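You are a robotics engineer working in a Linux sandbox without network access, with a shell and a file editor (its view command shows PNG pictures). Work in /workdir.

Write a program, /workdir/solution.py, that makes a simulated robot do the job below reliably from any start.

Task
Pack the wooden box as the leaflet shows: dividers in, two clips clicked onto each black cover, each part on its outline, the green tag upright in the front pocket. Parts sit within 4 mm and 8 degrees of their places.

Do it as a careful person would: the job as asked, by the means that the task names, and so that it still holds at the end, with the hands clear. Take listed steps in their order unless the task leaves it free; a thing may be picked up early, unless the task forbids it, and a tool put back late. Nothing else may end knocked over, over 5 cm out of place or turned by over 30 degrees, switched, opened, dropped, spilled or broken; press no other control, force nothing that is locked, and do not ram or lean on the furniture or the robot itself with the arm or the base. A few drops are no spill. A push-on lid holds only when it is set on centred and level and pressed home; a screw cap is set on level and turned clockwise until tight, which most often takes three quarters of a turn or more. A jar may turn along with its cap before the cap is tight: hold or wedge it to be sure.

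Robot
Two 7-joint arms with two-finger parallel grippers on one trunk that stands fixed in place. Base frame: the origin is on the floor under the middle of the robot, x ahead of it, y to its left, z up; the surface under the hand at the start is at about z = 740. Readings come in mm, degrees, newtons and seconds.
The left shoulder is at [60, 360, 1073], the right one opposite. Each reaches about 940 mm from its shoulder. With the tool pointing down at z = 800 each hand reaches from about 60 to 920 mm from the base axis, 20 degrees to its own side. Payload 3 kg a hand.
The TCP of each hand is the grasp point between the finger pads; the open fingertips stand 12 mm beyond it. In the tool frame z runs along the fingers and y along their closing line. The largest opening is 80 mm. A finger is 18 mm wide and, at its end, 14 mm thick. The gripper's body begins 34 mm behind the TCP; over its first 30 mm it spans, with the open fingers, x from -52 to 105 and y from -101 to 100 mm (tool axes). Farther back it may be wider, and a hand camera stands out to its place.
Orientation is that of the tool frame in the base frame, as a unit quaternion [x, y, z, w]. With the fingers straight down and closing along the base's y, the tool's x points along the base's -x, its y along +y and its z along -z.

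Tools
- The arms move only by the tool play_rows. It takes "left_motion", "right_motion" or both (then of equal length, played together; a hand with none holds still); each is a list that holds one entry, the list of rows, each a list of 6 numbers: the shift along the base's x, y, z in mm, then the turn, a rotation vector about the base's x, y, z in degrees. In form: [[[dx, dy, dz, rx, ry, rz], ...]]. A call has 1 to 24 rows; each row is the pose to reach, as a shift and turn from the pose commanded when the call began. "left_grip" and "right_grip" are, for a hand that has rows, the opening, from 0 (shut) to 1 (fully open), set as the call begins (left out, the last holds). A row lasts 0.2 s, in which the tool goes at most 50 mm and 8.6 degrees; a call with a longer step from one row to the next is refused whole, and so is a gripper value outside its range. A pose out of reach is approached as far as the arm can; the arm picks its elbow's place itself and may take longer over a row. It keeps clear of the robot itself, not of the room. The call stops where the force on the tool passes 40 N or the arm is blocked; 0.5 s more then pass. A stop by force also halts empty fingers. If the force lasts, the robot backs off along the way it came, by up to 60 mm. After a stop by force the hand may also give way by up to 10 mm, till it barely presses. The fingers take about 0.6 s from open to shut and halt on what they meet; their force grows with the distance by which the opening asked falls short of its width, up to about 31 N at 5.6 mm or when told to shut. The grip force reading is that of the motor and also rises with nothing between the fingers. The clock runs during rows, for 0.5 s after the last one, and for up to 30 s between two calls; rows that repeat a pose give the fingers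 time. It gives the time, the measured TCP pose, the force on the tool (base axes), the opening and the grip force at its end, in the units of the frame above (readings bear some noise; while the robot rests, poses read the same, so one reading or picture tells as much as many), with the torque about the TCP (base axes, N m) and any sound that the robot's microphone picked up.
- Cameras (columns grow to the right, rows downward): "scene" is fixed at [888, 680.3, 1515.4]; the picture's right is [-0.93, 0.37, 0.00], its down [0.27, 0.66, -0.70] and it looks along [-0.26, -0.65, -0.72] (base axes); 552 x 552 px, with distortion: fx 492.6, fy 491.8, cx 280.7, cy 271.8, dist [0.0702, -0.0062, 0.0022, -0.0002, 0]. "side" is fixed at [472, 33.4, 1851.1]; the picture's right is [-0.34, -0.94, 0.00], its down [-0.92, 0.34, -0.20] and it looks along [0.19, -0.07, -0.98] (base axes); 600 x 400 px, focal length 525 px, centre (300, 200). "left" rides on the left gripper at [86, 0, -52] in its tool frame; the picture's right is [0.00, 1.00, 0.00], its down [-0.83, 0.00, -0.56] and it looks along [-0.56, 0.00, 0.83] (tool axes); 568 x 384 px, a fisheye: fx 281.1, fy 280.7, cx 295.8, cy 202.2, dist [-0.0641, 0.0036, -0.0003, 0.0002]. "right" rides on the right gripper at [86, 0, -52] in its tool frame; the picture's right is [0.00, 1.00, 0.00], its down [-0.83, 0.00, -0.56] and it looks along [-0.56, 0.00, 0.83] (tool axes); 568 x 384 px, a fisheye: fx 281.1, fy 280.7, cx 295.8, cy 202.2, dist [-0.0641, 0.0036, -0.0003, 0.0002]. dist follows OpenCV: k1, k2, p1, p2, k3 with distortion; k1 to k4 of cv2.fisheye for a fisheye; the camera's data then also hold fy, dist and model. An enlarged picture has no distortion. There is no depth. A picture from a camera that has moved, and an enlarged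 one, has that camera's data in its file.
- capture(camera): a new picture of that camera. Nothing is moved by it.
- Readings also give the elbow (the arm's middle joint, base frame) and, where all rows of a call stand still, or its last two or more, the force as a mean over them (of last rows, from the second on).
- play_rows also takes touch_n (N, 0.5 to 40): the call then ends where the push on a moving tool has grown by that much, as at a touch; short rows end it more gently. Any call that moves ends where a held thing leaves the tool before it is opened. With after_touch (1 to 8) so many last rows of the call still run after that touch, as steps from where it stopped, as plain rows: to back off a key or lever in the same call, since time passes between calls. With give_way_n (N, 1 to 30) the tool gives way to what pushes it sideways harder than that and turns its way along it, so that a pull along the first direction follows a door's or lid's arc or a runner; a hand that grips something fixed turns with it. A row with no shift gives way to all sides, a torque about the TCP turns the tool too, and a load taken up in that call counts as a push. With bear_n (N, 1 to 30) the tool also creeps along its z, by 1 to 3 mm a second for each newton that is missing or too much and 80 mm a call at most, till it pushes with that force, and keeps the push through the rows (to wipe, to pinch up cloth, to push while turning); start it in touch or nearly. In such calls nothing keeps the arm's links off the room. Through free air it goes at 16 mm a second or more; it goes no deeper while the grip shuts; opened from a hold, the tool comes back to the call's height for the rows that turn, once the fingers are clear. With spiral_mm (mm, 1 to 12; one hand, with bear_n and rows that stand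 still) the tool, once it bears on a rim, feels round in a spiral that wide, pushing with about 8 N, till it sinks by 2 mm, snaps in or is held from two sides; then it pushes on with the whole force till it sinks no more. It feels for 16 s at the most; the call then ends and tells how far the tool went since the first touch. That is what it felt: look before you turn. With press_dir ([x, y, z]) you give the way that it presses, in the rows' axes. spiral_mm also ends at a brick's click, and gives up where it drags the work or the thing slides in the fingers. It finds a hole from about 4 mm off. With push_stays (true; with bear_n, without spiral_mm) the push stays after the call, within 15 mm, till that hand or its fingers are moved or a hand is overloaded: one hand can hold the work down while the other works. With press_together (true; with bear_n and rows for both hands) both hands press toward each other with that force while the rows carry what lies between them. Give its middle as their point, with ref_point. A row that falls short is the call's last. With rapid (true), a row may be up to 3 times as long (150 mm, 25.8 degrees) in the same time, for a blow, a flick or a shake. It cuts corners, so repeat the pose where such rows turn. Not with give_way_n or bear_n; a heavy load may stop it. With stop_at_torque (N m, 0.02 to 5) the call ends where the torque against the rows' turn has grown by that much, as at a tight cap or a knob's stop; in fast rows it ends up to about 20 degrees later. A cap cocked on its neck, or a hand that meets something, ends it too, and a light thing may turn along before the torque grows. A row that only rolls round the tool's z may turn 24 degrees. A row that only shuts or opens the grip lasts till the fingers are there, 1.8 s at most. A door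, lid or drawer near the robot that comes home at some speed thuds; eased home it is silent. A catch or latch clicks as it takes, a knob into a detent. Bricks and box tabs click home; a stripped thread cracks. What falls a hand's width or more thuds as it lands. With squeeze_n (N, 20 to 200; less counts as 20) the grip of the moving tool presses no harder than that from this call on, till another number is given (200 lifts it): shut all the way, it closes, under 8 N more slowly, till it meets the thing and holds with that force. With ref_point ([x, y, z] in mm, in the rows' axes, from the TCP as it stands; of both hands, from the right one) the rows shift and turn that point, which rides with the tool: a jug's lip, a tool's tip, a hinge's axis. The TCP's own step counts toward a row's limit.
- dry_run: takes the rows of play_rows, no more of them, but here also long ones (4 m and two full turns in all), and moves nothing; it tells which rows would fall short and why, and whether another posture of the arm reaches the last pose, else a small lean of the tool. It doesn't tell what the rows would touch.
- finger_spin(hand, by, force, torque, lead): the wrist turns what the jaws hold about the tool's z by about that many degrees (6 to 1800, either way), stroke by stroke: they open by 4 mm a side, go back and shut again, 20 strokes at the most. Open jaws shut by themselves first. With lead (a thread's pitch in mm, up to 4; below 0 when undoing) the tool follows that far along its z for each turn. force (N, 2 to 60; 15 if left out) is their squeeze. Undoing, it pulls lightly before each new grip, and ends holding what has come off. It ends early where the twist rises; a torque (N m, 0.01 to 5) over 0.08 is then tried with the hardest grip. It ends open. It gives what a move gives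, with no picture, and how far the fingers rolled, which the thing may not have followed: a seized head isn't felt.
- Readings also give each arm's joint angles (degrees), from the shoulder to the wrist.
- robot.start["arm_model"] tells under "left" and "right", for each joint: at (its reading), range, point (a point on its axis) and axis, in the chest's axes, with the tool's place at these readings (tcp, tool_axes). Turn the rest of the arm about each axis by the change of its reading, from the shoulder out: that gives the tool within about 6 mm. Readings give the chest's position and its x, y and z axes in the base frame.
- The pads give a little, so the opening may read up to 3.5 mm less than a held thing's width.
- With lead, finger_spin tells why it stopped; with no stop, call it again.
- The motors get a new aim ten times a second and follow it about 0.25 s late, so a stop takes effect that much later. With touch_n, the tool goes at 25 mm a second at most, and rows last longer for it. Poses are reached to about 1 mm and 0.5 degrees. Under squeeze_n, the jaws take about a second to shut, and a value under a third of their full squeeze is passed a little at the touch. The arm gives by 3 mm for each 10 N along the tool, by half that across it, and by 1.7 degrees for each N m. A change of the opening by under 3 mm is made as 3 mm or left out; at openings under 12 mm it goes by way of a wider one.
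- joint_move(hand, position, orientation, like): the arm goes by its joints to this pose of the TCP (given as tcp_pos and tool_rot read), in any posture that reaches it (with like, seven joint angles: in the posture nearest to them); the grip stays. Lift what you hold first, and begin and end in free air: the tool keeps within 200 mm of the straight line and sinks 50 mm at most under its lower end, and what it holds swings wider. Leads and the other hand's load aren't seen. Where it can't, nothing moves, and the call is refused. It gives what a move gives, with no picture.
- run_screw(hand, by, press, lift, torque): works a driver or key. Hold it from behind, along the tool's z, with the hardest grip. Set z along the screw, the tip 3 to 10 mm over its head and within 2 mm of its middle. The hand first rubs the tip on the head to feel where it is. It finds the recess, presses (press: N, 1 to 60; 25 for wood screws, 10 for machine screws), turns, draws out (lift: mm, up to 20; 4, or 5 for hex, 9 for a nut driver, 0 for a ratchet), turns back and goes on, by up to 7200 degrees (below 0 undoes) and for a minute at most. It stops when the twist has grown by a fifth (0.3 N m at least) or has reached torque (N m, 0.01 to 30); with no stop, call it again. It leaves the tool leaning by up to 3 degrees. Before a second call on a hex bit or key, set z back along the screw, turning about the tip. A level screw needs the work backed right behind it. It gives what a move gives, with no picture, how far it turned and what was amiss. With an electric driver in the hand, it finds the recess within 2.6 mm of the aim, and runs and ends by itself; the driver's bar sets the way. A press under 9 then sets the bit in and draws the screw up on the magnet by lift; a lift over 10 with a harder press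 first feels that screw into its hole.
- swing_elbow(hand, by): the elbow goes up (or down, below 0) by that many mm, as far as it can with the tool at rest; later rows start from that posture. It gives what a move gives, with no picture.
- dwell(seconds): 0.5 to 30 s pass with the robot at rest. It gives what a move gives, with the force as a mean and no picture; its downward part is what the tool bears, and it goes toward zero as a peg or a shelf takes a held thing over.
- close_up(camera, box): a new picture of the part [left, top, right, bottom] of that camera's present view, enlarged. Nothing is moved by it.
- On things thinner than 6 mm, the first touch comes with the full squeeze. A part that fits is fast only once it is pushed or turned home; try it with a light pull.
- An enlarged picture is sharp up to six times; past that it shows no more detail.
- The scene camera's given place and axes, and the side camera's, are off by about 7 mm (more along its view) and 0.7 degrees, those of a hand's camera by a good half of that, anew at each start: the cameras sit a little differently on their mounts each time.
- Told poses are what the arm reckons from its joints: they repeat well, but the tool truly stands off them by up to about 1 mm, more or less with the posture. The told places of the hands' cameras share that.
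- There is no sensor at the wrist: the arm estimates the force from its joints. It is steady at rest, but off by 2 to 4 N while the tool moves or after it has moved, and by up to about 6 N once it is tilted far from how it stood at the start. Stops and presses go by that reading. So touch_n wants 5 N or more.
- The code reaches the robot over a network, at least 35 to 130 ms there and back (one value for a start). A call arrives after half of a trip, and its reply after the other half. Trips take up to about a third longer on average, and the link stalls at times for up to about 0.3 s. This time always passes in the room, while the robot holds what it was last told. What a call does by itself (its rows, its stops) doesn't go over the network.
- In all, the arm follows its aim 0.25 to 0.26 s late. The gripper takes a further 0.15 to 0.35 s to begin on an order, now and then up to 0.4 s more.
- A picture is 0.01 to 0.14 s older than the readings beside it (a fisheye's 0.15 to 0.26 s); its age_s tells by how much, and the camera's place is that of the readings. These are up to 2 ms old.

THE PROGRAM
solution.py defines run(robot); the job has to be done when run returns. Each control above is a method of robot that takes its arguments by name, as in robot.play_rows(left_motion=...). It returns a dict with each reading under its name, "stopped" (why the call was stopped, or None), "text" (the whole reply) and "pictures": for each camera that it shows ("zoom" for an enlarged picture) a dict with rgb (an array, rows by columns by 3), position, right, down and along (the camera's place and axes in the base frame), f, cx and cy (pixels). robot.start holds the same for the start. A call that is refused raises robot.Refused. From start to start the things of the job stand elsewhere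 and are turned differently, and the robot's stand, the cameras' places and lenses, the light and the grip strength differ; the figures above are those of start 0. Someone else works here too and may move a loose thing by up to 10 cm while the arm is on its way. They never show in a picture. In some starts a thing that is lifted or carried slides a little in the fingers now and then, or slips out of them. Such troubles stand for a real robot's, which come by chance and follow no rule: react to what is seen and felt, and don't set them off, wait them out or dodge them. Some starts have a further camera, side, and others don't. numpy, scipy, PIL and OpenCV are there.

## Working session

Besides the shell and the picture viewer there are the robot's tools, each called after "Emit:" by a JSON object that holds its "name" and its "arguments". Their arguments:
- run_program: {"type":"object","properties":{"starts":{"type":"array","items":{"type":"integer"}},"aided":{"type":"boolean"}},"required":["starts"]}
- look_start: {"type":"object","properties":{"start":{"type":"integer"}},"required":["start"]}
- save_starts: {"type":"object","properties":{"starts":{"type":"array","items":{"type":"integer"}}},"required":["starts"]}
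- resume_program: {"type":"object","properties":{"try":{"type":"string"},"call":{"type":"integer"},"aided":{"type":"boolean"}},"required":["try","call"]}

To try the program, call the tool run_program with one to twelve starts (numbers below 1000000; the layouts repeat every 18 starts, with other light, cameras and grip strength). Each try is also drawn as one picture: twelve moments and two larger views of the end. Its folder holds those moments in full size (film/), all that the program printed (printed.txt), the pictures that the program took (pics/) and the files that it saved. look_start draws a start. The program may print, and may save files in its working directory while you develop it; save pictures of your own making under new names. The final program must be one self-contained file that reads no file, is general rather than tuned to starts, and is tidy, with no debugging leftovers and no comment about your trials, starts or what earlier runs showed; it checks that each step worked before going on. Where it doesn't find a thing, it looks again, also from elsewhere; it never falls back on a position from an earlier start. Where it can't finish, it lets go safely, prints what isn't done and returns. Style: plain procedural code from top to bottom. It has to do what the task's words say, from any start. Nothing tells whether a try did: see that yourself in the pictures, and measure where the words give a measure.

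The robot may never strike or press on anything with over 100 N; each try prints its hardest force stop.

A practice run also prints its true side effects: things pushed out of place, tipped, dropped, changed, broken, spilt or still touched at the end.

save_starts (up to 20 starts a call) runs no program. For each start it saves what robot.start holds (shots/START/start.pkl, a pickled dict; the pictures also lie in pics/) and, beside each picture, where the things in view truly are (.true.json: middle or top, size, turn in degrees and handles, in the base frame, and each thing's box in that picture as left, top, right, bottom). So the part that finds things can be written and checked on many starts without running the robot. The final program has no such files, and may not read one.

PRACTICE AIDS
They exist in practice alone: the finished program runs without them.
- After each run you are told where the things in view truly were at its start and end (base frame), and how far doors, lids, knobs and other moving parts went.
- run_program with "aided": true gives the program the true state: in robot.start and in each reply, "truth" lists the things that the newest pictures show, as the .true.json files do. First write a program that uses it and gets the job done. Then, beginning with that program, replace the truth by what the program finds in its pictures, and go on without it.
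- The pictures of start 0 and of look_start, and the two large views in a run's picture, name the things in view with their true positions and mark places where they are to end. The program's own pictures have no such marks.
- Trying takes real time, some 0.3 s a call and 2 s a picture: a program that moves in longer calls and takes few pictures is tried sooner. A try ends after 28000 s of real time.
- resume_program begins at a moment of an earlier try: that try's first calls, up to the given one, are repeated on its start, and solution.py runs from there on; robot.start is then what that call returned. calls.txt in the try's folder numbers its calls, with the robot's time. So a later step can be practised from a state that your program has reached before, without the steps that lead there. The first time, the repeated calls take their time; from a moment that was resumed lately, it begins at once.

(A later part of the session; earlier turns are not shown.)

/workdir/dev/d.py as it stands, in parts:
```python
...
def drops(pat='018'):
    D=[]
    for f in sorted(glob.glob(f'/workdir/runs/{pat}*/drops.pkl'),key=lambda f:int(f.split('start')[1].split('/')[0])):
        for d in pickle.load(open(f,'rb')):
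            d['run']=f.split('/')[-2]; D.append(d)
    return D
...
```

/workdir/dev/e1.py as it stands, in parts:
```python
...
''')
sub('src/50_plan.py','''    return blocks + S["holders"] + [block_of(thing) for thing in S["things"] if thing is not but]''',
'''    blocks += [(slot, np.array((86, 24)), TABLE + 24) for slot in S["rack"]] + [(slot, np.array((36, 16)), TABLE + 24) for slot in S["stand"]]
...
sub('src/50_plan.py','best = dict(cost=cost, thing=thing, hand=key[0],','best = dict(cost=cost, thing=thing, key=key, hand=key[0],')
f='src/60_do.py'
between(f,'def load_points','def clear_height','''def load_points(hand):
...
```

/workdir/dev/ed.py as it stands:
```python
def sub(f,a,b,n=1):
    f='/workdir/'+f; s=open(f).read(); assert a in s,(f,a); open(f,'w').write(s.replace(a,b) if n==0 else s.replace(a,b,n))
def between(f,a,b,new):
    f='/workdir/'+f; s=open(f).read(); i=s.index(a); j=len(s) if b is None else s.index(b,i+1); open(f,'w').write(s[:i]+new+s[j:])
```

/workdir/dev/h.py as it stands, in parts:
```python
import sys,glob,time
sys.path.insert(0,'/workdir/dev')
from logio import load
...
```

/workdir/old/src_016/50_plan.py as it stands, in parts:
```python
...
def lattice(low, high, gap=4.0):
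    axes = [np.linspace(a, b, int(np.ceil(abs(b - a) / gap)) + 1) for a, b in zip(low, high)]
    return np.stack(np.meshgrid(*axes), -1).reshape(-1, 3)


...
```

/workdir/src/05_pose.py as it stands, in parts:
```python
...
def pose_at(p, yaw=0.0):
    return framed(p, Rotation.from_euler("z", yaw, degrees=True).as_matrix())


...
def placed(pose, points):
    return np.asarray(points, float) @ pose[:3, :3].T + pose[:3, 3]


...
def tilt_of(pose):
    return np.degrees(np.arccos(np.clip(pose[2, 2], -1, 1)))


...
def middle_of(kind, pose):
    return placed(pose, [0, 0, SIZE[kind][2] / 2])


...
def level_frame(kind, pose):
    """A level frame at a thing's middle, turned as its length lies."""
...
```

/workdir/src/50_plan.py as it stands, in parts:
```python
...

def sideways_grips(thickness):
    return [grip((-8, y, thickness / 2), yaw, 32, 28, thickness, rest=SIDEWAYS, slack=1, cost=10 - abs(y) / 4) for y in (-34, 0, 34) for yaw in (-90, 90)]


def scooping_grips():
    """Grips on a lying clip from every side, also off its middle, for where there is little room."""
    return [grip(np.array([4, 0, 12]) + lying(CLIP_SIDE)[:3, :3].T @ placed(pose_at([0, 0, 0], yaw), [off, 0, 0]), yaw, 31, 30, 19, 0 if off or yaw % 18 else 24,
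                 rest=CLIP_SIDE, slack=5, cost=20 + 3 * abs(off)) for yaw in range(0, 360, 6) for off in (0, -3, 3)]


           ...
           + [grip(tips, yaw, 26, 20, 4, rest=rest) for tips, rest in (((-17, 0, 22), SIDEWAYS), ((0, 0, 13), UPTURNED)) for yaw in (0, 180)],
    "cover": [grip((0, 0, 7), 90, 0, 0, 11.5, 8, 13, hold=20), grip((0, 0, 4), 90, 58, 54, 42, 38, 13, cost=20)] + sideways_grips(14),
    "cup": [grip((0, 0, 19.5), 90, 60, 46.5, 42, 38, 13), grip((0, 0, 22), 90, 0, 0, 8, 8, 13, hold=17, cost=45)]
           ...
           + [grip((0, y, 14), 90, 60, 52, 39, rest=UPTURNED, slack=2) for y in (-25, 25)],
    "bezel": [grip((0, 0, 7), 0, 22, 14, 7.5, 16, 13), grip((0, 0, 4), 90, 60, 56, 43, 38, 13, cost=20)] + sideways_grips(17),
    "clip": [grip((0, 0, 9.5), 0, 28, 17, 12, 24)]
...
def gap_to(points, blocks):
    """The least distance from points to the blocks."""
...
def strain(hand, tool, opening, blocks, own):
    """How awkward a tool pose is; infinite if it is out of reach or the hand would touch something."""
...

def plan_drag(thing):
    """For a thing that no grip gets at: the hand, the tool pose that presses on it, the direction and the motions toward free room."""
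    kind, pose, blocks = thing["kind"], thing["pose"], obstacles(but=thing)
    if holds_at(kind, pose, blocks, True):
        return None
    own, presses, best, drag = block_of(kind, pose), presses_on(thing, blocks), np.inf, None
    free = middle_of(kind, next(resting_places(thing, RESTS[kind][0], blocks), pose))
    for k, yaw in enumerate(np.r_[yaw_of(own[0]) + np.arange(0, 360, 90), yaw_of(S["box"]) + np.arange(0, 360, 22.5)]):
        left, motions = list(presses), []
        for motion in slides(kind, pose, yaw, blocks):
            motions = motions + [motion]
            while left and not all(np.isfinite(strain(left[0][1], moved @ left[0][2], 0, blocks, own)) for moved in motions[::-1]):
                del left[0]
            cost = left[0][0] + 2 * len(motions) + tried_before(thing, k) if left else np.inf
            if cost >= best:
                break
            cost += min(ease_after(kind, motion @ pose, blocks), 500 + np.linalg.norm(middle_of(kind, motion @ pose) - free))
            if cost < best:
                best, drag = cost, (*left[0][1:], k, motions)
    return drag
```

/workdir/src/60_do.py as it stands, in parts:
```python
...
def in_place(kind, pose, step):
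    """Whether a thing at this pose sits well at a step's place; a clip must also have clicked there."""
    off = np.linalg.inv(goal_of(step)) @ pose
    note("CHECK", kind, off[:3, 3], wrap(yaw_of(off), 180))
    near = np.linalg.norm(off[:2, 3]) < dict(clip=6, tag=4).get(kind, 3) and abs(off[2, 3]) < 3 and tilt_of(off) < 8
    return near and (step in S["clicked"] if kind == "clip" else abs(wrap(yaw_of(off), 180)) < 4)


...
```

View /workdir/runs/027_start157/film.png

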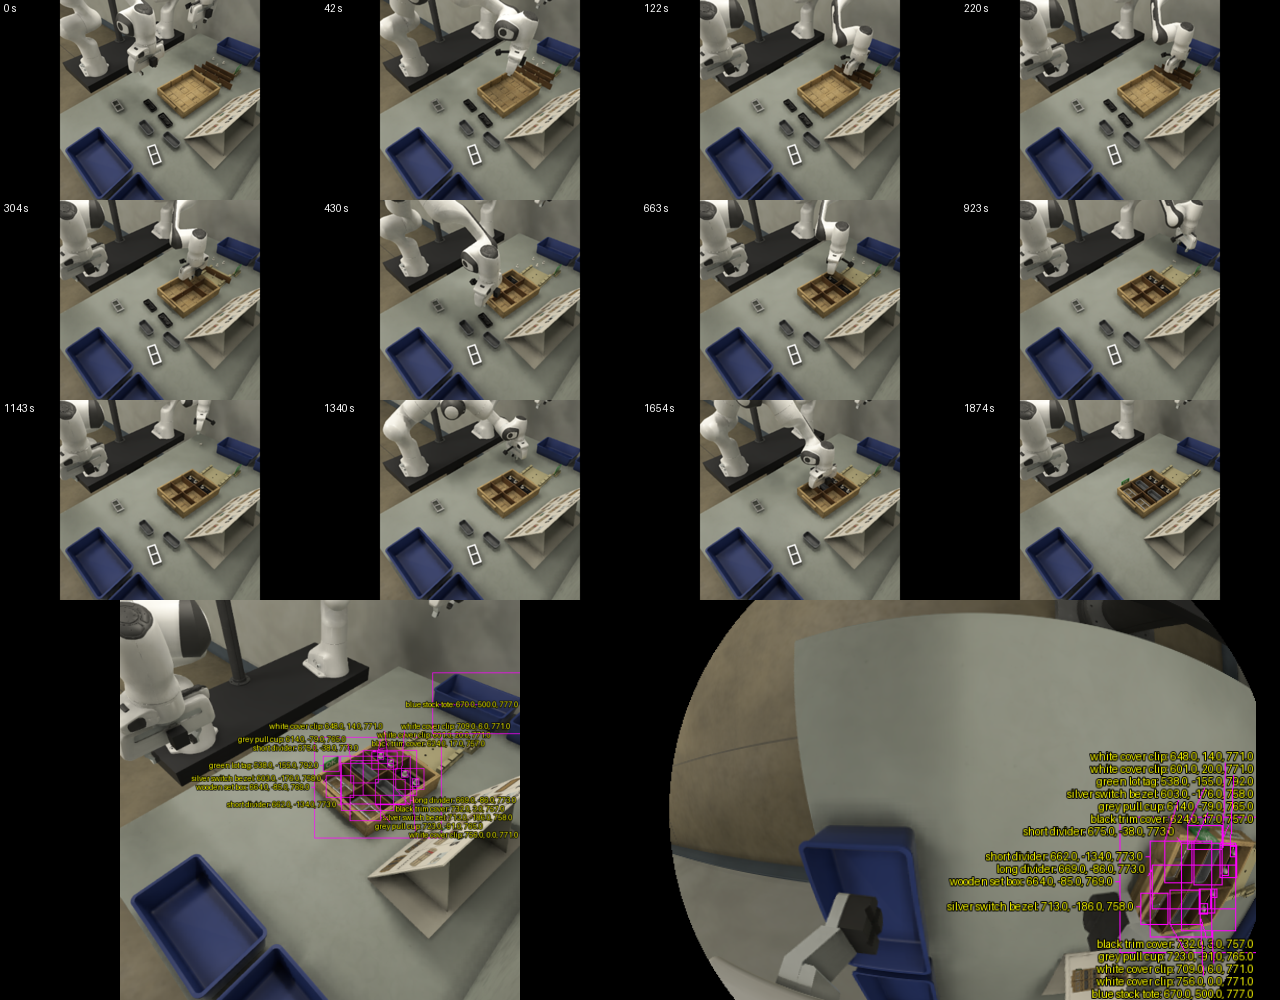

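```bash
cd /workdir && for d in runs/027_start*; do echo "== $d"; grep "CHECK [cb][oue]\|== job [cb][oue]\|in hand [cb][oue]" $d/notes.txt | tr -d '[]' | awk '/job/{printf "\n%s %s g%s p%s r%s: ",$4,$5,$6,$7,$8; next} /in hand/{printf "(hand %s %s %s rx%s) ",$5,$6,$7,$8; next} {printf "%s[%s %s] ",substr($3,1,2),$4,$5}'; echo; done | grep -v "^$" | cut -c1-200
```

```text
== runs/027_start156
cover right g0 p0 r0: (hand -0.0 -0.1 -0.0 rx-0.0) co[-0.4 -0.6] 
cover right g0 p0 r-5: (hand -0.2 0.6 -0.1 rx-3.4) co[-0.7 0.1] co[-1.3 -2.8] co[-1.3 -2.8] 
cover left g0 p0 r0: co[0.8 -1.7] co[-2.4 -2.2] co[-2.4 -2.2] 
cover left g0 p0 r0: co[2.3 -0.9] 
cup right g0 p0 r0: (hand 0.1 0.0 0.2 rx-0.2) cu[-0.4 0.5] 
cup right g0 p0 r-5: 
cup right g0 p0 r0: (hand 0.1 0.1 0.2 rx-0.2) cu[-1.1 0.7] 
bezel right g0 p0 r-5: (hand 0.0 -0.0 0.1 rx-2.2) be[-0.5 -0.8] 
bezel right g0 p0 r-9: (hand 0.0 1.1 0.1 rx-1.8) be[-1.1 2.2] co[1.2 -0.9] co[1.3 -1.8] be[1.0 -0.5] be[-1.2 1.4] cu[0.4 -0.1] cu[-0.3 0.2] 
== runs/027_start157
cover right g0 p0 r5: (hand 0.2 -0.4 0.2 rx3.1) co[-0.6 -0.2] 
cover right g0 p0 r5: (hand 0.1 -1.5 0.1 rx5.8) co[-4.0 -0.0] co[-4.0 -0.0] 
cover left g0 p0 r0: co[-0.9 -1.0] co[-0.7 -1.4] co[-0.7 -1.8] 
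cup right g0 p0 r0: (hand 0.1 -0.2 0.1 rx0.1) cu[-1.1 0.3] 
cup right g0 p0 r0: (hand 0.1 0.0 0.1 rx-0.2) cu[-1.5 0.1] 
bezel right g0 p0 r0: (hand -0.1 0.4 -0.0 rx0.5) be[0.6 0.5] 
bezel right g0 p0 r0: (hand -0.0 0.5 -0.0 rx0.3) be[-2.0 1.3] co[-0.9 -2.0] co[-1.5 -1.1] be[-1.3 1.5] be[1.2 1.2] cu[-1.0 0.0] cu[-1.7 0.0] 
== runs/027_start158
cover left g0 p0 r5: (hand -0.2 -0.6 -0.2 rx4.1) co[1.0 -0.2] 
cover right g0 p0 r9: 
cover right g0 p0 r0: (hand 0.1 -0.1 -0.1 rx-0.3) 
cover left g0 p0 r0: (hand -0.2 0.0 -0.1 rx0.1) co[0.4 0.1] co[0.4 -1.9] co[-0.9 -2.0] 
cup left g0 p0 r0: (hand -0.0 0.1 -0.0 rx-0.0) cu[0.0 0.2] 
cup right g0 p16 r-5: (hand -0.1 2.2 -0.2 rx-4.7) cu[-1.0 -1.2] 
bezel right g0 p0 r0: (hand 0.1 -0.8 0.2 rx-0.5) be[-0.8 -0.8] 
bezel right g0 p0 r0: (hand 0.0 0.4 0.1 rx0.4) be[-2.5 1.1] co[0.7 -2.3] co[-0.7 -1.9] be[-0.1 -0.9] be[-1.2 1.6] cu[-0.2 0.1] cu[-0.8 -0.3] 
== runs/027_start159
cover right g0 p0 r0: (hand -0.0 -0.0 0.1 rx-0.1) co[0.2 -0.4] 
cover right g0 p0 r0: 
cover right g0 p0 r0: (hand 0.1 -0.1 0.1 rx-0.2) co[-0.7 -0.2] co[1.0 0.5] co[-1.1 1.1] 
cup right g0 p0 r0: (hand -0.0 0.1 -0.1 rx-0.1) cu[0.4 0.3] 
cup right g0 p8 r0: (hand 0.1 0.0 0.1 rx0.1) cu[0.0 0.3] 
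bezel right g0 p0 r0: (hand 0.0 -0.1 0.1 rx-0.3) be[1.4 1.6] 
bezel right g0 p0 r0: (hand -0.1 -0.4 -0.1 rx-0.6) be[1.4 1.4] co[0.1 0.3] co[-1.2 1.3] be[2.0 0.3] be[1.9 0.6] cu[0.0 0.4] cu[0.3 -0.2] 
== runs/027_start160
cover right g0 p0 r9: (hand -0.0 0.0 -0.1 rx6.2) co[1.6 0.2] 
cover right g0 p0 r9: (hand 0.0 -0.3 -0.1 rx7.0) co[0.2 -0.7] co[3.0 -1.6] co[3.0 -1.6] 
cover right g0 p0 r0: co[-0.2 0.1] co[0.7 -1.8] 
cup right g0 p0 r0: (hand -0.0 -0.3 -0.1 rx-0.2) cu[-0.6 -0.3] 
cup right g0 p0 r0: (hand 0.0 -0.2 0.0 rx-0.2) cu[-0.1 0.4] 
bezel right g0 p0 r0: (hand -0.0 0.1 -0.0 rx0.7) be[-1.6 -0.1] 
bezel right g0 p0 r0: (hand 0.1 0.6 0.2 rx0.1) be[0.5 1.3] co[-0.1 0.5] co[0.5 -1.7] be[-0.7 1.6] be[-1.6 -0.8] cu[-0.5 0.6] cu[-0.6 0.1] 
== runs/027_start161
cover right g0 p0 r0: (hand 0.2 0.1 0.2 rx0.1) co[-0.0 -0.2] 
cover right g0 p0 r9: (hand 0.2 -0.8 0.0 rx7.5) co[-1.1 -0.5] co[-0.6 -0.9] co[-1.6 -0.7] 
cup right g0 p0 r0: (hand -0.0 0.2 -0.1 rx0.1) cu[0.8 0.7] 
cup right g0 p0 r0: (hand -0.0 0.2 0.0 rx0.1) cu[0.4 0.4] 
bezel right g0 p8 r0: (hand 0.1 -0.1 0.2 rx0.2) be[0.1 -0.9] 
bezel right g0 p0 r-13: (hand 0.1 0.7 0.1 rx-1.5) be[-0.1 1.8] co[-1.8 0.3] co[-0.9 -1.0] be[-0.0 0.7] be[1.2 -1.8] cu[0.7 0.8] cu[0.3 0.7] 
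== runs/027_start162
cover right g0 p0 r0: (hand -0.0 -0.2 0.0 rx-0.2) co[0.2 0.5] 
cover right g0 p0 r9: (hand -0.0 -0.4 -0.1 rx7.2) 
cover left g0 p0 r0: (hand -0.1 -0.1 -0.0 rx0.3) co[0.7 -0.5] co[-1.4 -0.2] co[-1.7 -0.6] 
cup right g0 p0 r0: (hand 0.0 -0.2 0.0 rx-0.2) cu[-0.6 -1.0] 
cup right g0 p-16 r0: (hand -0.1 -0.3 -0.2 rx0.2) cu[-0.1 -0.4] 
bezel right g0 p0 r0: (hand -0.0 0.2 0.0 rx0.4) be[-1.3 1.0] 
bezel right g0 p16 r-13: (hand 0.1 0.7 0.1 rx-3.4) 
bezel right g0 p0 r0: (hand 0.0 0.6 0.2 rx0.0) be[0.0 1.4] co[-1.0 -0.7] co[-1.3 -0.1] be[0.6 2.8] be[0.3 0.3] cu[0.0 0.4] cu[-0.0 -0.8] 
== runs/027_start163
cover right g0 p0 r0: (hand -0.2 0.2 -0.1 rx-0.3) co[-0.9 0.3] 
cover right g0 p0 r0: (hand -0.2 0.2 -0.1 rx-0.1) co[-0.3 -0.2] co[-3.3 -0.1] co[-3.3 -0.1] 
cover left g0 p0 r0: co[-0.1 0.7] co[-2.7 -0.6] 
cup right g0 p0 r0: (hand 0.0 0.3 -0.0 rx-0.1) cu[-0.9 -1.2] 
cup right g0 p0 r0: (hand 0.0 0.5 0.1 rx-0.3) cu[-0.1 0.3] 
bezel right g0 p0 r0: (hand 0.1 -0.1 0.2 rx-0.9) be[2.2 -1.1] 
bezel right g0 p0 r-13: (hand 0.0 0.1 0.1 rx-2.0) be[0.2 -1.3] co[-2.1 -0.7] co[0.4 0.8] be[0.5 -0.7] be[-0.6 -0.6] cu[0.0 0.2] cu[-0.6 -0.9] 
== runs/027_start164
cover left g0 p0 r0: (hand -0.1 -0.0 -0.2 rx0.2) co[-0.2 -0.8] 
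cover right g0 p0 r5: (hand -0.2 -0.0 -0.2 rx5.1) co[-0.6 0.9] co[1.3 -1.4] co[0.8 0.2] 
cup right g0 p0 r0: (hand 0.1 -0.7 0.2 rx0.7) cu[0.3 -0.2] 
cup right g0 p0 r-13: (hand 0.0 5.8 -0.7 rx-12.7) (hand -0.0 0.1 0.0 rx-0.5) (hand -0.0 -0.0 0.1 rx0.1) (hand -0.0 0.0 0.1 rx0.1) 
cup right g0 p0 r0: (hand -0.1 -0.1 -0.1 rx-0.1) cu[1.9 0.2] 
bezel right g0 p0 r0: (hand 0.1 0.4 0.3 rx-0.2) be[0.7 -0.9] 
bezel right g0 p8 r-9: (hand 0.1 0.6 0.1 rx-2.5) be[0.9 -0.5] co[1.0 -0.5] co[1.2 -1.8] be[1.2 -0.4] be[1.3 0.3] cu[1.2 0.8] cu[-0.3 -0.4] 
== runs/027_start165
cover right g0 p0 r0: 
cover right g0 p0 r0: (hand -0.1 -0.1 -0.1 rx0.2) co[0.1 1.0] 
cover right g0 p0 r9: (hand -0.0 -0.3 -0.1 rx7.5) co[0.1 0.3] co[0.3 2.6] co[0.6 1.5] 
cup right g0 p0 r0: (hand 0.1 -0.1 0.2 rx-0.2) cu[0.4 -0.8] 
cup right g3 p31 r0: (hand 0.8 -1.2 1.3 rx1.6) 
cup right g0 p0 r0: (hand -0.0 -0.1 -0.1 rx-0.1) cu[-0.0 0.3] 
bezel right g0 p0 r0: (hand 0.1 0.5 0.2 rx0.2) 
bezel left g0 p8 r5: (hand -0.1 -0.6 -0.0 rx1.5) be[0.7 -0.8] 
bezel right g0 p0 r0: (hand -0.1 -0.2 -0.1 rx1.3) be[-0.1 0.6] co[0.5 2.4] co[0.9 1.6] be[0.1 0.0] be[1.3 0.7] cu[0.6 0.1] cu[0.2 -0.5] 
== runs/027_start166
cover right g0 p0 r0: (hand -0.0 0.4 0.0 rx-0.3) co[-0.1 -0.9] 
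cover right g0 p0 r9: (hand -0.2 0.0 -0.3 rx8.1) co[0.6 -0.0] co[-1.7 1.2] co[-0.6 0.3] 
cup right g0 p0 r0: (hand -0.1 0.3 -0.2 rx0.2) cu[0.5 -0.9] 
cup left g0 p0 r0: (hand -0.1 0.1 -0.2 rx-0.2) cu[-0.8 0.7] 
bezel right g0 p0 r0: (hand 0.0 0.1 0.1 rx-0.6) be[2.1 -0.7] 
bezel right g0 p8 r0: (hand 0.0 -0.1 0.2 rx-0.7) 
bezel left g0 p0 r0: (hand -0.1 0.4 -0.0 rx0.6) be[1.8 -1.7] co[-0.4 0.3] co[-1.6 1.5] be[0.9 -0.7] be[2.8 -1.3] cu[0.1 0.2] cu[0.7 -0.4] be[2.6 -1.1] co[-0.3 0.2] co[-1.6 1.3] be[1.1 -0.2] be[2.7 -0.
== runs/027_start167
cover left g0 p0 r0: (hand 0.1 -0.0 0.1 rx0.1) co[-0.4 0.0] 
cover right g0 p0 r9: (hand 0.2 0.0 -0.1 rx6.5) 
cover left g0 p0 r0: (hand -0.2 0.1 -0.2 rx0.1) co[0.3 -0.1] co[-1.5 -2.6] co[-1.5 -2.6] 
cover left g0 p0 r0: co[1.0 0.3] co[-1.6 -3.5] co[-1.6 -3.5] 
cover left g0 p0 r0: co[0.2 0.4] 
cup right g0 p0 r0: (hand 0.0 0.3 -0.0 rx0.0) cu[0.8 0.5] 
cup right g0 p8 r0: (hand -0.1 0.1 -0.2 rx-0.0) cu[0.2 0.6] 
bezel right g0 p0 r0: (hand 0.0 -0.2 0.1 rx-0.6) be[-0.1 0.9] 
bezel right g0 p16 r-13: (hand 0.1 0.2 0.2 rx-2.2) 
bezel right g0 p0 r0: (hand -0.0 0.6 0.1 rx0.6) be[-0.2 1.1] co[0.5 1.1] co[1.0 1.0] be[-0.9 -1.2] be[-0.8 1.4] cu[-0.1 0.7] cu[-0.6 0.7] 
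```

```bash
cd /workdir && cat > /tmp/e4.py <<'E'
import sys; sys.path.insert(0,'/workdir/dev')
from ed import *
between('src/50_plan.py','def sideways_grips','def scooping_grips','')
sub('src/50_plan.py',' + sideways_grips(14)','')
sub('src/50_plan.py',' + sideways_grips(17)','')
sub('src/50_plan.py','def plan_drag(thing):','''def toppling(kind, pose, blocks):
    """The motions that work a part on its side off the wall it fell from, in a weave that leaves it standing, and tip it onto its foot."""
    frame = level_frame(kind, pose)
    side = max((-1, 1), key=lambda side: gap_to(placed(frame, lattice((side * 12, -30, 0), (side * 40, 30, 0))), blocks))
    path = [(side * k / 2.2, 4.5 * np.sin(k * np.pi / 5), 0) for k in range(1, 101)] + [(side * 20, 0, 0)]
    return [pose_at(frame[:3, :3] @ spot) for spot in path]


def plan_drag(thing):''')
sub('src/50_plan.py','''    free = middle_of(kind, next(''','''    if kind in ("cover", "bezel") and tilt_of(pose) > 55:
        motions = toppling(kind, pose, blocks)
        return next(((hand, tool, "over", motions) for _, hand, tool in presses
                     if all(np.isfinite(strain(hand, motion @ tool, 0, blocks, own)) for motion in motions[::3])), None)
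    free = middle_of(kind, next(''')
sub('src/60_do.py','dict(clip=6, tag=4).get(kind, 3)','dict(clip=6, tag=4, cover=2.4).get(kind, 3)')
E
python /tmp/e4.py; cd dev; cat d.py; python - <<'E'
from d import *
D=drops()
print([(i,d['kind'],d['t']['tilt'],d['t']['centre'][2]) for i,d in enumerate(D) if d['kind'] in('cover','bezel','cup') and d['t']['tilt']>5])
E
```

```text
from h import *
def drops(pat='018'):
    D=[]
    for f in sorted(glob.glob(f'/workdir/runs/{pat}*/drops.pkl'),key=lambda f:int(f.split('start')[1].split('/')[0])):
        for d in pickle.load(open(f,'rb')):
            d['run']=f.split('/')[-2]; D.append(d)
    return D
def setup(d):
    S.clear(); S.update(pickle.loads(pickle.dumps(d['S']))); S['room']=d['room'].astype(float); S['tried']=[]
    for v in d['far']+d['near']: v['colour']=v['rgb'].astype(np.float32)
    return S['things'][d['index']]
[(10, 'cover', 28, 781.0), (34, 'cup', 84, 759.0), (53, 'cup', 84, 769.0), (66, 'cup', 34, 787.0), (74, 'cup', 11, 821.0)]
```

```bash
cd /workdir && ls && ls src dev old && wc -l src/*.py && diff -r old/src_027 src | head -150
```

```text
dev
old
pics
runs
shots
solution.py
src
start0
dev:
an.sh
arms.py
ba.py
base.py
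build.py
cal.pkl
chk.py
d.py
devtail.py
e1.py
ed.py
el.py
el2.py
exp_head.py
geo.py
h.py
lay.py
lg.py
logio.py
m.png
m2.png
mont.py
nj.sh
nt.sh
rec.py
rul.py
t.py
t1.py
t10.py
t11.py
t12.py
t13.py
t14.py
t15.py
t16.py
t2.py
t20.py
t21.py
t22.py
t23.py
t24.py
t25.py
t3.py
t4.py
t5.py
t6.py
t7.py
t8.py
t9.py
top.py
x1.py
x2.py
x3.py
x4.py
x5.py
x6.py

old:
sol_016.py
sol_022.py
src_015
src_016
src_019
src_021
src_022
src_024
src_026
src_027

src:
00_head.py
05_pose.py
10_arm.py
20_see.py
30_fit.py
40_find.py
45_fallen.py
50_plan.py
60_do.py
70_run.py
    88 src/00_head.py
   101 src/05_pose.py
   124 src/10_arm.py
   109 src/20_see.py
   199 src/30_fit.py
   226 src/40_find.py
   146 src/45_fallen.py
   367 src/50_plan.py
   679 src/60_do.py
    54 src/70_run.py
  2093 total
diff -r old/src_027/50_plan.py src/50_plan.py
17,20d16
< def sideways_grips(thickness):
<     return [grip((-8, y, thickness / 2), yaw, 32, 28, thickness, rest=SIDEWAYS, slack=1, cost=10 - abs(y) / 4) for y in (-34, 0, 34) for yaw in (-90, 90)]
< 
< 
34c30
<     "cover": [grip((0, 0, 7), 90, 0, 0, 11.5, 8, 13, hold=20), grip((0, 0, 4), 90, 58, 54, 42, 38, 13, cost=20)] + sideways_grips(14),
---
>     "cover": [grip((0, 0, 7), 90, 0, 0, 11.5, 8, 13, hold=20), grip((0, 0, 4), 90, 58, 54, 42, 38, 13, cost=20)],
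39c35
<     "bezel": [grip((0, 0, 7), 0, 22, 14, 7.5, 16, 13), grip((0, 0, 4), 90, 60, 56, 43, 38, 13, cost=20)] + sideways_grips(17),
---
>     "bezel": [grip((0, 0, 7), 0, 22, 14, 7.5, 16, 13), grip((0, 0, 4), 90, 60, 56, 43, 38, 13, cost=20)],
339a336,343
> def toppling(kind, pose, blocks):
>     """The motions that work a part on its side off the wall it fell from, in a weave that leaves it standing, and tip it onto its foot."""
>     frame = level_frame(kind, pose)
>     side = max((-1, 1), key=lambda side: gap_to(placed(frame, lattice((side * 12, -30, 0), (side * 40, 30, 0))), blocks))
>     path = [(side * k / 2.2, 4.5 * np.sin(k * np.pi / 5), 0) for k in range(1, 101)] + [(side * 20, 0, 0)]
>     return [pose_at(frame[:3, :3] @ spot) for spot in path]
> 
> 
345a350,353
>     if kind in ("cover", "bezel") and tilt_of(pose) > 55:
>         motions = toppling(kind, pose, blocks)
>         return next(((hand, tool, "over", motions) for _, hand, tool in presses
>                      if all(np.isfinite(strain(hand, motion @ tool, 0, blocks, own)) for motion in motions[::3])), None)
diff -r old/src_027/60_do.py src/60_do.py
589c589
<     near = np.linalg.norm(off[:2, 3]) < dict(clip=6, tag=4).get(kind, 3) and abs(off[2, 3]) < 3 and tilt_of(off) < 8
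---
>     near = np.linalg.norm(off[:2, 3]) < dict(clip=6, tag=4, cover=2.4).get(kind, 3) and abs(off[2, 3]) < 3 and tilt_of(off) < 8
```

```bash
cd /workdir && cat src/00_head.py src/05_pose.py src/10_arm.py src/20_see.py
```

```text
"""Packs the trim set into the wooden box in the order of the leaflet. Lengths in mm, angles in degrees."""
import contextlib
import functools
import itertools

import cv2
import numpy as np
from scipy import ndimage
from scipy.optimize import least_squares
from scipy.spatial.distance import cdist
from scipy.spatial.transform import Rotation

SIDE = {"left": 1, "right": -1}
OTHER = {"left": "right", "right": "left"}
ARM_LENGTH = 719.0
DOWN = np.diag([-1.0, 1.0, -1.0])
TABLE = 740.0
WORK_LOW, WORK_HIGH = (290.0, -760.0), (1000.0, 680.0)
MEETING = (520.0, 0.0, 950.0)
PARKED = {hand: np.array([430.0, side * 540.0, 1040.0]) for hand, side in SIDE.items()}
TOTE = 76.0
LEAFLET_SLOPE = 1.25
MAP_LOW, MAP_HIGH, MAP_PITCH = (200.0, -850.0), (1150.0, 850.0), 3.0

# The box in its own frame: the origin is the middle of its floor and the pocket is toward -y.
FLOOR = 10.0
RIM = 48.0
BOX_INNER = (141.0, 108.0)
BOX_SEAM = (146.0, 113.0)
BOX_OUTER = (152.0, 119.0)
COLUMN = {"cover": -96.0, "cup": 0.0, "bezel": 96.0}
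ROWS = (-55.0, 55.0)
CROSS_SLOTS = (-48.0, 48.0)
POCKET = (85.0, -122.5, 10.0)

# The things in their own frames: the origin is the middle of the foot.
SIZE = {kind: np.array(size, float) for kind, size in dict(
    long=(290, 4, 46), short=(224, 4, 46), tag=(60, 4, 64),
    cover=(42, 96, 15), bezel=(44, 96, 17), cup=(44, 96, 30), clip=(20, 20, 24)).items()}
COUNT = dict(long=1, short=2, tag=1, cover=2, bezel=2, cup=2, clip=4)
DIVIDERS = ("long", "short")
PLATES = DIVIDERS + ("tag",)
NOTCHES = dict(long=[(-48, 24, 43), (48, 24, 43)], short=[(0, 3, 22)])
PRINT = ((-19, 0, 36), (19, 0, 56))

# The convex pieces of the other things, each spanned by level rings: half width, half length, corner radius, height.
PIECES = dict(
    cover=[[(20.6, 47.3, 8.5, 0), (21, 47.9, 8.1, 14)]],
    bezel=[[(21.6, 47.2, 2, 0), (21.6, 47.2, 2, 17)]],
    cup=[[(14, 39.5, 7, 0), (17, 43.5, 10, 3.5), (22.1, 47.7, 14, 25.5), (22.1, 47.7, 14, 30)]],
    clip=[[(r, r, r, z) for r, z in piece] for piece in (((7.6, 0), (8, 6)), ((9.8, 5), (9.8, 6.4)), ((5, 5), (5.9, 11), (5.9, 19.5), (2.8, 24)))])

# The ways in which things come to rest, as turns from upright about their own x and y.
UPRIGHT, FLAT, UPTURNED, SIDEWAYS, CUP_SIDE, CLIP_SIDE = (0, 0), (90, 0), (0, 180), (0, 90), (0, 84), (0, 105)
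RESTS = dict(long=[FLAT], short=[FLAT], tag=[FLAT, SIDEWAYS], cover=[SIDEWAYS], bezel=[SIDEWAYS],
             cup=[CUP_SIDE, UPTURNED], clip=[CLIP_SIDE, UPTURNED])

# The ranges of brightness, warmth and rosiness, against the table, that each material shows.
BROWN = ((-2.0, 1.0), (0.25, 0.9), (0.068, 0.2))
MATERIAL = dict(long=BROWN, short=BROWN, tag=((-2.0, 1.0), (-0.4, 0.5), (-1.5, -0.1)), cover=((-9.0, -0.5), (-0.15, 0.18), (-0.1, 0.3)),
                cup=((-1.6, 1.0), (-0.16, -0.015), (0.015, 0.08)), bezel=((-1.2, 2.0), (-0.13, 0.08), (0.014, 0.08)),
                clip=((-1.4, 2.0), (-0.03, 0.19), (0.013, 0.08)))

RACK_FOOT = 6.0
RACK_BARS, RACK_BAR_TOP = (-73.5, 73.5), 14.5
SOCKETS = (-24.0, 24.0)
SOCKET_FLOOR, SOCKET_TOP = 8.9, 13.0

# The leaflet's steps: what goes where in the box, and its turn there.
STEPS = ([("long", (0, 0, 0), 0)] + [("short", (x, 0, 0), 90) for x in CROSS_SLOTS]
         + [("cover", (COLUMN["cover"], y, 0), 0) for y in ROWS]
         + [("clip", (COLUMN["cover"], y + socket, SOCKET_FLOOR), 0) for y in ROWS for socket in SOCKETS]
         + [(kind, (COLUMN[kind], y, 0), 0) for kind in ("cup", "bezel") for y in ROWS] + [("tag", POCKET, 0)])

RETRIES = ((0, 0), (0, 0), (1.3, 0), (-1.3, 0), (0, 1.3), (0, -1.3))
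MARK = 50.0
ANY, DARK, LIGHT, LINE = 0, 1, -1, 2

S = {}


class Stuck(Exception):
    """The job can't go on."""


class Lost(Exception):
    """The carried thing has left the fingers."""


# ------------------------------------------------------------------ poses

def framed(p, axes):
    pose = np.eye(4)
    pose[:3, :3], pose[:3, 3] = axes, p
    return pose


def pose_at(p, yaw=0.0):
    return framed(p, Rotation.from_euler("z", yaw, degrees=True).as_matrix())


def tool_at(p, yaw, pitch=0.0, roll=0.0):
    """The tool pointing down, its camera behind it as seen along `yaw`, leaning ahead by `pitch`."""
    return pose_at(p, yaw) @ nudge([0, 0, 0, roll, -pitch, 0]) @ framed([0, 0, 0], DOWN)


def nudge(change):
    """The pose for a shift and a rotation vector."""
    return framed(change[:3], Rotation.from_rotvec(change[3:], degrees=True).as_matrix())


def change_of(start, end):
    """The shift and rotation vector, in the base's axes, from one pose to another."""
    return np.r_[end[:3, 3] - start[:3, 3], Rotation.from_matrix(end[:3, :3] @ start[:3, :3].T).as_rotvec(degrees=True)]


def shifted(pose, by):
    return framed(pose[:3, 3] + by, pose[:3, :3])


def raised(pose, by):
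    return shifted(pose, [0, 0, by])


def placed(pose, points):
    return np.asarray(points, float) @ pose[:3, :3].T + pose[:3, 3]


def within(pose, points):
    return (np.asarray(points, float) - pose[:3, 3]) @ pose[:3, :3]


def yaw_of(pose):
    return np.degrees(np.arctan2(pose[1, 0], pose[0, 0]))


def tilt_of(pose):
    return np.degrees(np.arccos(np.clip(pose[2, 2], -1, 1)))


def wrap(angle, period=360.0):
    return (angle + period / 2) % period - period / 2


def seat_of(step):
    """Where a step's thing belongs, in the box's frame."""
    return pose_at(*STEPS[step][1:])


def packed(*kinds):
    return [thing for thing in S["things"] if thing["step"] is not None and thing["kind"] in kinds]


def steps_left():
    return [step for step in range(len(STEPS)) if all(thing["step"] != step for thing in S["things"])]


def lying(rest):
    return nudge([0, 0, 0, *rest, 0])


def middle_of(kind, pose):
    return placed(pose, [0, 0, SIZE[kind][2] / 2])


def resting(kind, rest):
    """The pose of a thing that rests in this way on the level 0, with its middle over the origin."""
    pose = raised(lying(rest), -placed(lying(rest), np.vstack(pieces_of(kind)))[:, 2].min())
    return shifted(pose, middle_of(kind, pose) * [-1, -1, 0])


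def level_frame(kind, pose):
    """A level frame at a thing's middle, turned as its length lies."""
    if kind in PLATES:
        axis = 0 if abs(pose[2, 0]) < 0.7 else 2
    else:
        axis = 2 if kind == "clip" and 30 < tilt_of(pose) < 150 else 1
    return pose_at(middle_of(kind, pose), np.degrees(np.arctan2(pose[1, axis], pose[0, axis])) - 90 * (axis == 1))


def lattice(low, high, gap=4.0):
    axes = [np.linspace(a, b, int(np.ceil(abs(b - a) / gap)) + 1) for a, b in zip(low, high)]
    return np.stack(np.meshgrid(*axes), -1).reshape(-1, 3)


def corners_of(kind):
    x, y, z = SIZE[kind] / [2, 2, 1]
    return np.array([(a, b, c) for a in (-x, x) for b in (-y, y) for c in (0, z)])


# ------------------------------------------------------------------ moving the arms

def tool_pose(hand):
    return framed(S["read"][hand + "_tcp_pos"], Rotation.from_quat(S["read"][hand + "_tool_rot"]).as_matrix())


def width(hand):
    return S["read"][hand + "_width"]


def push(hand):
    return S["read"][hand + "_contact_force"][2]


def holding(hand, way):
    return max(1, way["span"] - 4 - way["slack"]) < width(hand) < way["span"] + 3.5 + way["slack"]


def load_of(hand):
    """What this hand carries, if anything: the thing, the way it is gripped and its pose in the tool's frame."""
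    return S["load"] if S["load"] and S["load"]["hand"] == hand else None


def bearing(hand, p):
    """The direction of p as seen from the hand's shoulder."""
    d = np.asarray(p)[:2] - S["shoulder"][hand][:2]
    return np.degrees(np.arctan2(d[1], d[0]))


def nearer_hand(p):
    return min(SIDE, key=lambda hand: np.linalg.norm(S["shoulder"][hand] - p))


def easy_yaw(hand, p):
    """The yaw that puts the last joint in the middle of its range."""
    return bearing(hand, p) - SIDE[hand] * 50


def angles(hand, pose):
    """Yaw, pitch and roll of a tool pose; the yaw is the whole turn that the wrist would take."""
    z, w = Rotation.from_matrix(pose[:3, :3] @ DOWN).as_quat()[2:]
    yaw, middle = np.degrees(2 * np.arctan2(z, w)), easy_yaw(hand, pose[:3, 3])
    roll, pitch = change_of(framed([0, 0, 0], DOWN), pose_at([0, 0, 0], -yaw) @ pose)[3:5]
    return np.array([middle + wrap(yaw - middle), -pitch, roll])


def reach_left(hand, pose):
    """How far the arm could still go out at this tool pose before it is stretched or comes near the parked one."""
    wrist = placed(pose, [0, 0, -207])
    d = S["shoulder"][hand] - wrist
    height = d @ pose[:3, 2]
    return min(ARM_LENGTH - np.hypot(np.linalg.norm(d - height * pose[:3, 2]) - 88, height), np.linalg.norm((wrist - PARKED[OTHER[hand]])[:2]) - 285)


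def in_reach(hand, pose):
    """The pose, drawn back toward the shoulder if the arm is too short for it."""
    back = -pose_at([0, 0, 0], bearing(hand, pose[:3, 3]))[:3, 0]
    for _ in range(200):
        if reach_left(hand, pose) < 3:
            pose = shifted(pose, 2 * back)
    return pose


def between(hand, start, end, step):
    """Tool poses along the straight way from one pose to another, easing in and out."""
    a, b = np.r_[start[:3, 3], angles(hand, start)], np.r_[end[:3, 3], angles(hand, end)]
    count = int(max(1, np.ceil(np.linalg.norm((b - a)[:3]) / step), np.ceil(np.linalg.norm((b - a)[3:]) / 7)))
    shares = np.arange(1, count + 1) / count
    if count >= 4:
        shares = np.r_[(0.4 + np.arange(count) * (count - 0.8) / (count - 1)) / count, 1.0]
    return [tool_at(q[:3], *q[3:]) for q in a + np.outer(shares, b - a)]


def play(hand, poses, **options):
    """Play tool poses as rows; False if the arm was stopped or fell short."""
    for first in range(0, len(poses), 24):
        part = poses[first:first + 24]
        rows = np.round([change_of(S["aim"][hand], pose) for pose in part], 3).tolist()
        S["read"] = S["robot"].play_rows(**{hand + "_motion": [rows]}, **options)
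        S["heard"] += S["read"].get("heard", "")
        stopped = S["read"]["stopped"] or "out of reach" in S["read"]["text"]
        S["aim"][hand] = tool_pose(hand) if stopped or "bear_n" in options else part[-1]
        if "other arm" in S["read"]["text"]:
            S["aim"][OTHER[hand]] = tool_pose(OTHER[hand])
        if stopped:
            note("stop", hand, S["read"]["stopped"], tool_pose(hand)[:3, 3], "for", part[-1][:3, 3], S["read"][hand + "_joint angles"])
        if load_of(hand) and not holding(hand, S["load"]["way"]):
            raise Lost
        if stopped:
            return False
    return True


def move(hand, pose, step=35.0, rest=0, **options):
    """Go straight to a pose, `step` mm a row at the most, then hold still for `rest` rows."""
    return play(hand, between(hand, S["aim"][hand], pose, step) + [pose] * rest, **options)


def set_grip(hand, opening):
    play(hand, [S["aim"][hand]] * 2, **{hand + "_grip": opening / 80})


def trimmed(hand, pose):
    """The pose to command so that the tool, which lags its aim a little, comes to `pose`."""
    lag = change_of(tool_pose(hand), S["aim"][hand])
    return framed(pose[:3, 3] + lag[:3], nudge(lag)[:3, :3] @ pose[:3, :3])


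def settle(hand, pose):
    """Bring the measured tool pose onto a nearby pose."""
    for _ in range(3):
        miss = change_of(tool_pose(hand), pose)
        if np.abs(miss[:3]).max() > 0.2 or np.abs(miss[3:]).max() > 0.2:
            move(hand, trimmed(hand, pose), step=8, rest=1)


def lower(hand, pose, step=2.0):
    """Go down to a pose slowly and stop at a touch; gives how far above it the tool ended."""
    goal = trimmed(hand, pose)
    if not move(hand, goal, step=step, touch_n=8):
        move(hand, goal, step=1.0, touch_n=8)
    return tool_pose(hand)[2, 3] - pose[2, 3]


# ------------------------------------------------------------------ pictures

def told_camera(picture):
    u, _, v = np.linalg.svd(np.array([picture["right"], picture["down"], picture["along"]]).T)
    return framed(picture["position"], u @ v)


def view_of(hand, picture):
    """A picture with the pose of the tool that took it and the blocks (fingers, body) in its way."""
    axes = told_camera(picture)[:3, :3] @ S["told mount"][hand][:3, :3].T
    half = width(hand) / 2
    blocks = [((-28, -105, -80), (28, 105, -33))]
    for side in (-1, 1):
        for depth, near, far, low, high in ((10, 0, 16, -8, 13), (11, 3, 28, -24, -6), (13, 9, 45, -36, -18)):
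            ys = sorted([side * (half + near), side * (half + far)])
            blocks.append(((-depth, ys[0], low), (depth, ys[1], high)))
    return dict(picture, hand=hand, tool=framed(tool_pose(hand)[:3, 3], axes), blocks=blocks, colour=picture["rgb"].astype(np.float32))


def look(hand, at=None, span=None):
    """Take a picture; with `at` and `span`, enlarged to that many mm round that point."""
    if at is None:
        return view_of(hand, S["robot"].capture(camera=hand)["pictures"][hand])
    whole = view_of(hand, S["lens"][hand])
    whole["tool"] = tool_pose(hand)
    rows, columns = whole["rgb"].shape[:2]
    half = np.clip(whole["f"] * span / 2 / np.linalg.norm(eye(whole) - at), 40, rows / 2 - 2)
    middle = np.clip(project(whole, at), half + 1, np.array([columns, rows]) - half - 1)
    box = [int(v) for v in (*(middle - half), *(middle + half))]
    return view_of(hand, S["robot"].close_up(camera=hand, box=box)["pictures"]["zoom"])


def camera(view):
    return view["tool"] @ S["mount"][view["hand"]]


def eye(view):
    return camera(view)[:3, 3]


def project(view, points):
    q = within(camera(view), points)
    if view.get("model") == "fisheye":
        radius = np.hypot(q[..., 0], q[..., 1]) + 1e-9
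        angle = np.arctan2(radius, q[..., 2])
        scale = angle * np.polyval([*view["dist"][::-1], 1], angle ** 2) / radius
    else:
        scale = 1 / np.maximum(q[..., 2], 1e-3)
    return q[..., :2] * scale[..., None] * [view["f"], view.get("fy", view["f"])] + [view["cx"], view["cy"]]


def blocked(start, points, low, high):
    """Whether the sight lines from `start` to the points pass through the block low..high."""
    along = points - start
    along = np.where(np.abs(along) < 1e-9, 1e-9, along)
    a, b = (np.asarray(low) - start) / along, (np.asarray(high) - start) / along
    enter, leave = np.minimum(a, b).max(-1), np.maximum(a, b).min(-1)
    return (enter < leave) & (enter < 1) & (leave > 0)


def cell_of(points):
    """A number for the compartment, wall or outside that points of the box's frame lie over."""
    x, y = points[..., 0], points[..., 1]
    inner = (np.abs(x) < BOX_INNER[0] - 1) & (np.abs(y) < BOX_INNER[1] - 1)
    outer = (np.abs(x) < BOX_OUTER[0] + 1) & (np.abs(y) < BOX_OUTER[1] + 1)
    cell = 0
    for divider in packed(*DIVIDERS):
        cell = 3 * cell + np.digitize(within(seat_of(divider["step"]), points)[..., 1], [-3, 3])
    return np.where(inner, cell, np.where(outer, -1, -2))


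def sees(view, points):
    """Which points are in the picture and not behind the hand or the walls of the box."""
    rows, columns = view["rgb"].shape[:2]
    u = project(view, points)
    seen = (u > 4).all(-1) & (u < [columns - 5, rows - 5]).all(-1)
    q = within(camera(view), points)
    seen &= q[..., 2] > 0.5 * np.linalg.norm(q, axis=-1)
    start, ends = within(view["tool"], eye(view)), within(view["tool"], points[seen])
    clear = ~np.any([blocked(start, ends, low, high) for low, high in view["blocks"]], axis=0)
    if S["box"] is not None:
        start, ends = within(S["box"], eye(view)), within(S["box"], points[seen])
        share = np.clip((RIM - 3 - ends[:, 2]) / (start[2] - ends[:, 2]), 0, 1)
        clear &= cell_of(ends) == cell_of(ends + (start - ends) * share[:, None])
    seen[seen] = clear
    return seen


def sample(image, pixels):
    flat = pixels.reshape(len(pixels), -1, 2).astype(np.float32)
    values = cv2.remap(image, flat, None, cv2.INTER_LINEAR, borderMode=cv2.BORDER_REPLICATE)
    return values.reshape(pixels.shape[:-1] + image.shape[2:])


def grid(low, high, pitch):
    """Ground points from low to high; rows run along y and columns along x."""
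    return np.stack(np.meshgrid(np.arange(low[0], high[0], pitch), np.arange(low[1], high[1], pitch)), -1)


def from_above(view, ground, z):
    """The picture laid on the level z, and how sharp it is there (0 where it shows nothing)."""
    points = np.dstack([ground, np.full(ground.shape[:2], z)])
    rays = eye(view) - points
    sharp = rays[..., 2] / np.linalg.norm(rays, axis=-1) ** 2 * 250
    coarse = sees(view, points[::3, ::3]).astype(np.uint8)
    seen = cv2.erode(coarse, np.ones((3, 3))).repeat(3, 0).repeat(3, 1)[:len(points), :points.shape[1]]
    return sample(view["colour"], project(view, points)), (seen * sharp ** 2).astype(np.float32)
```

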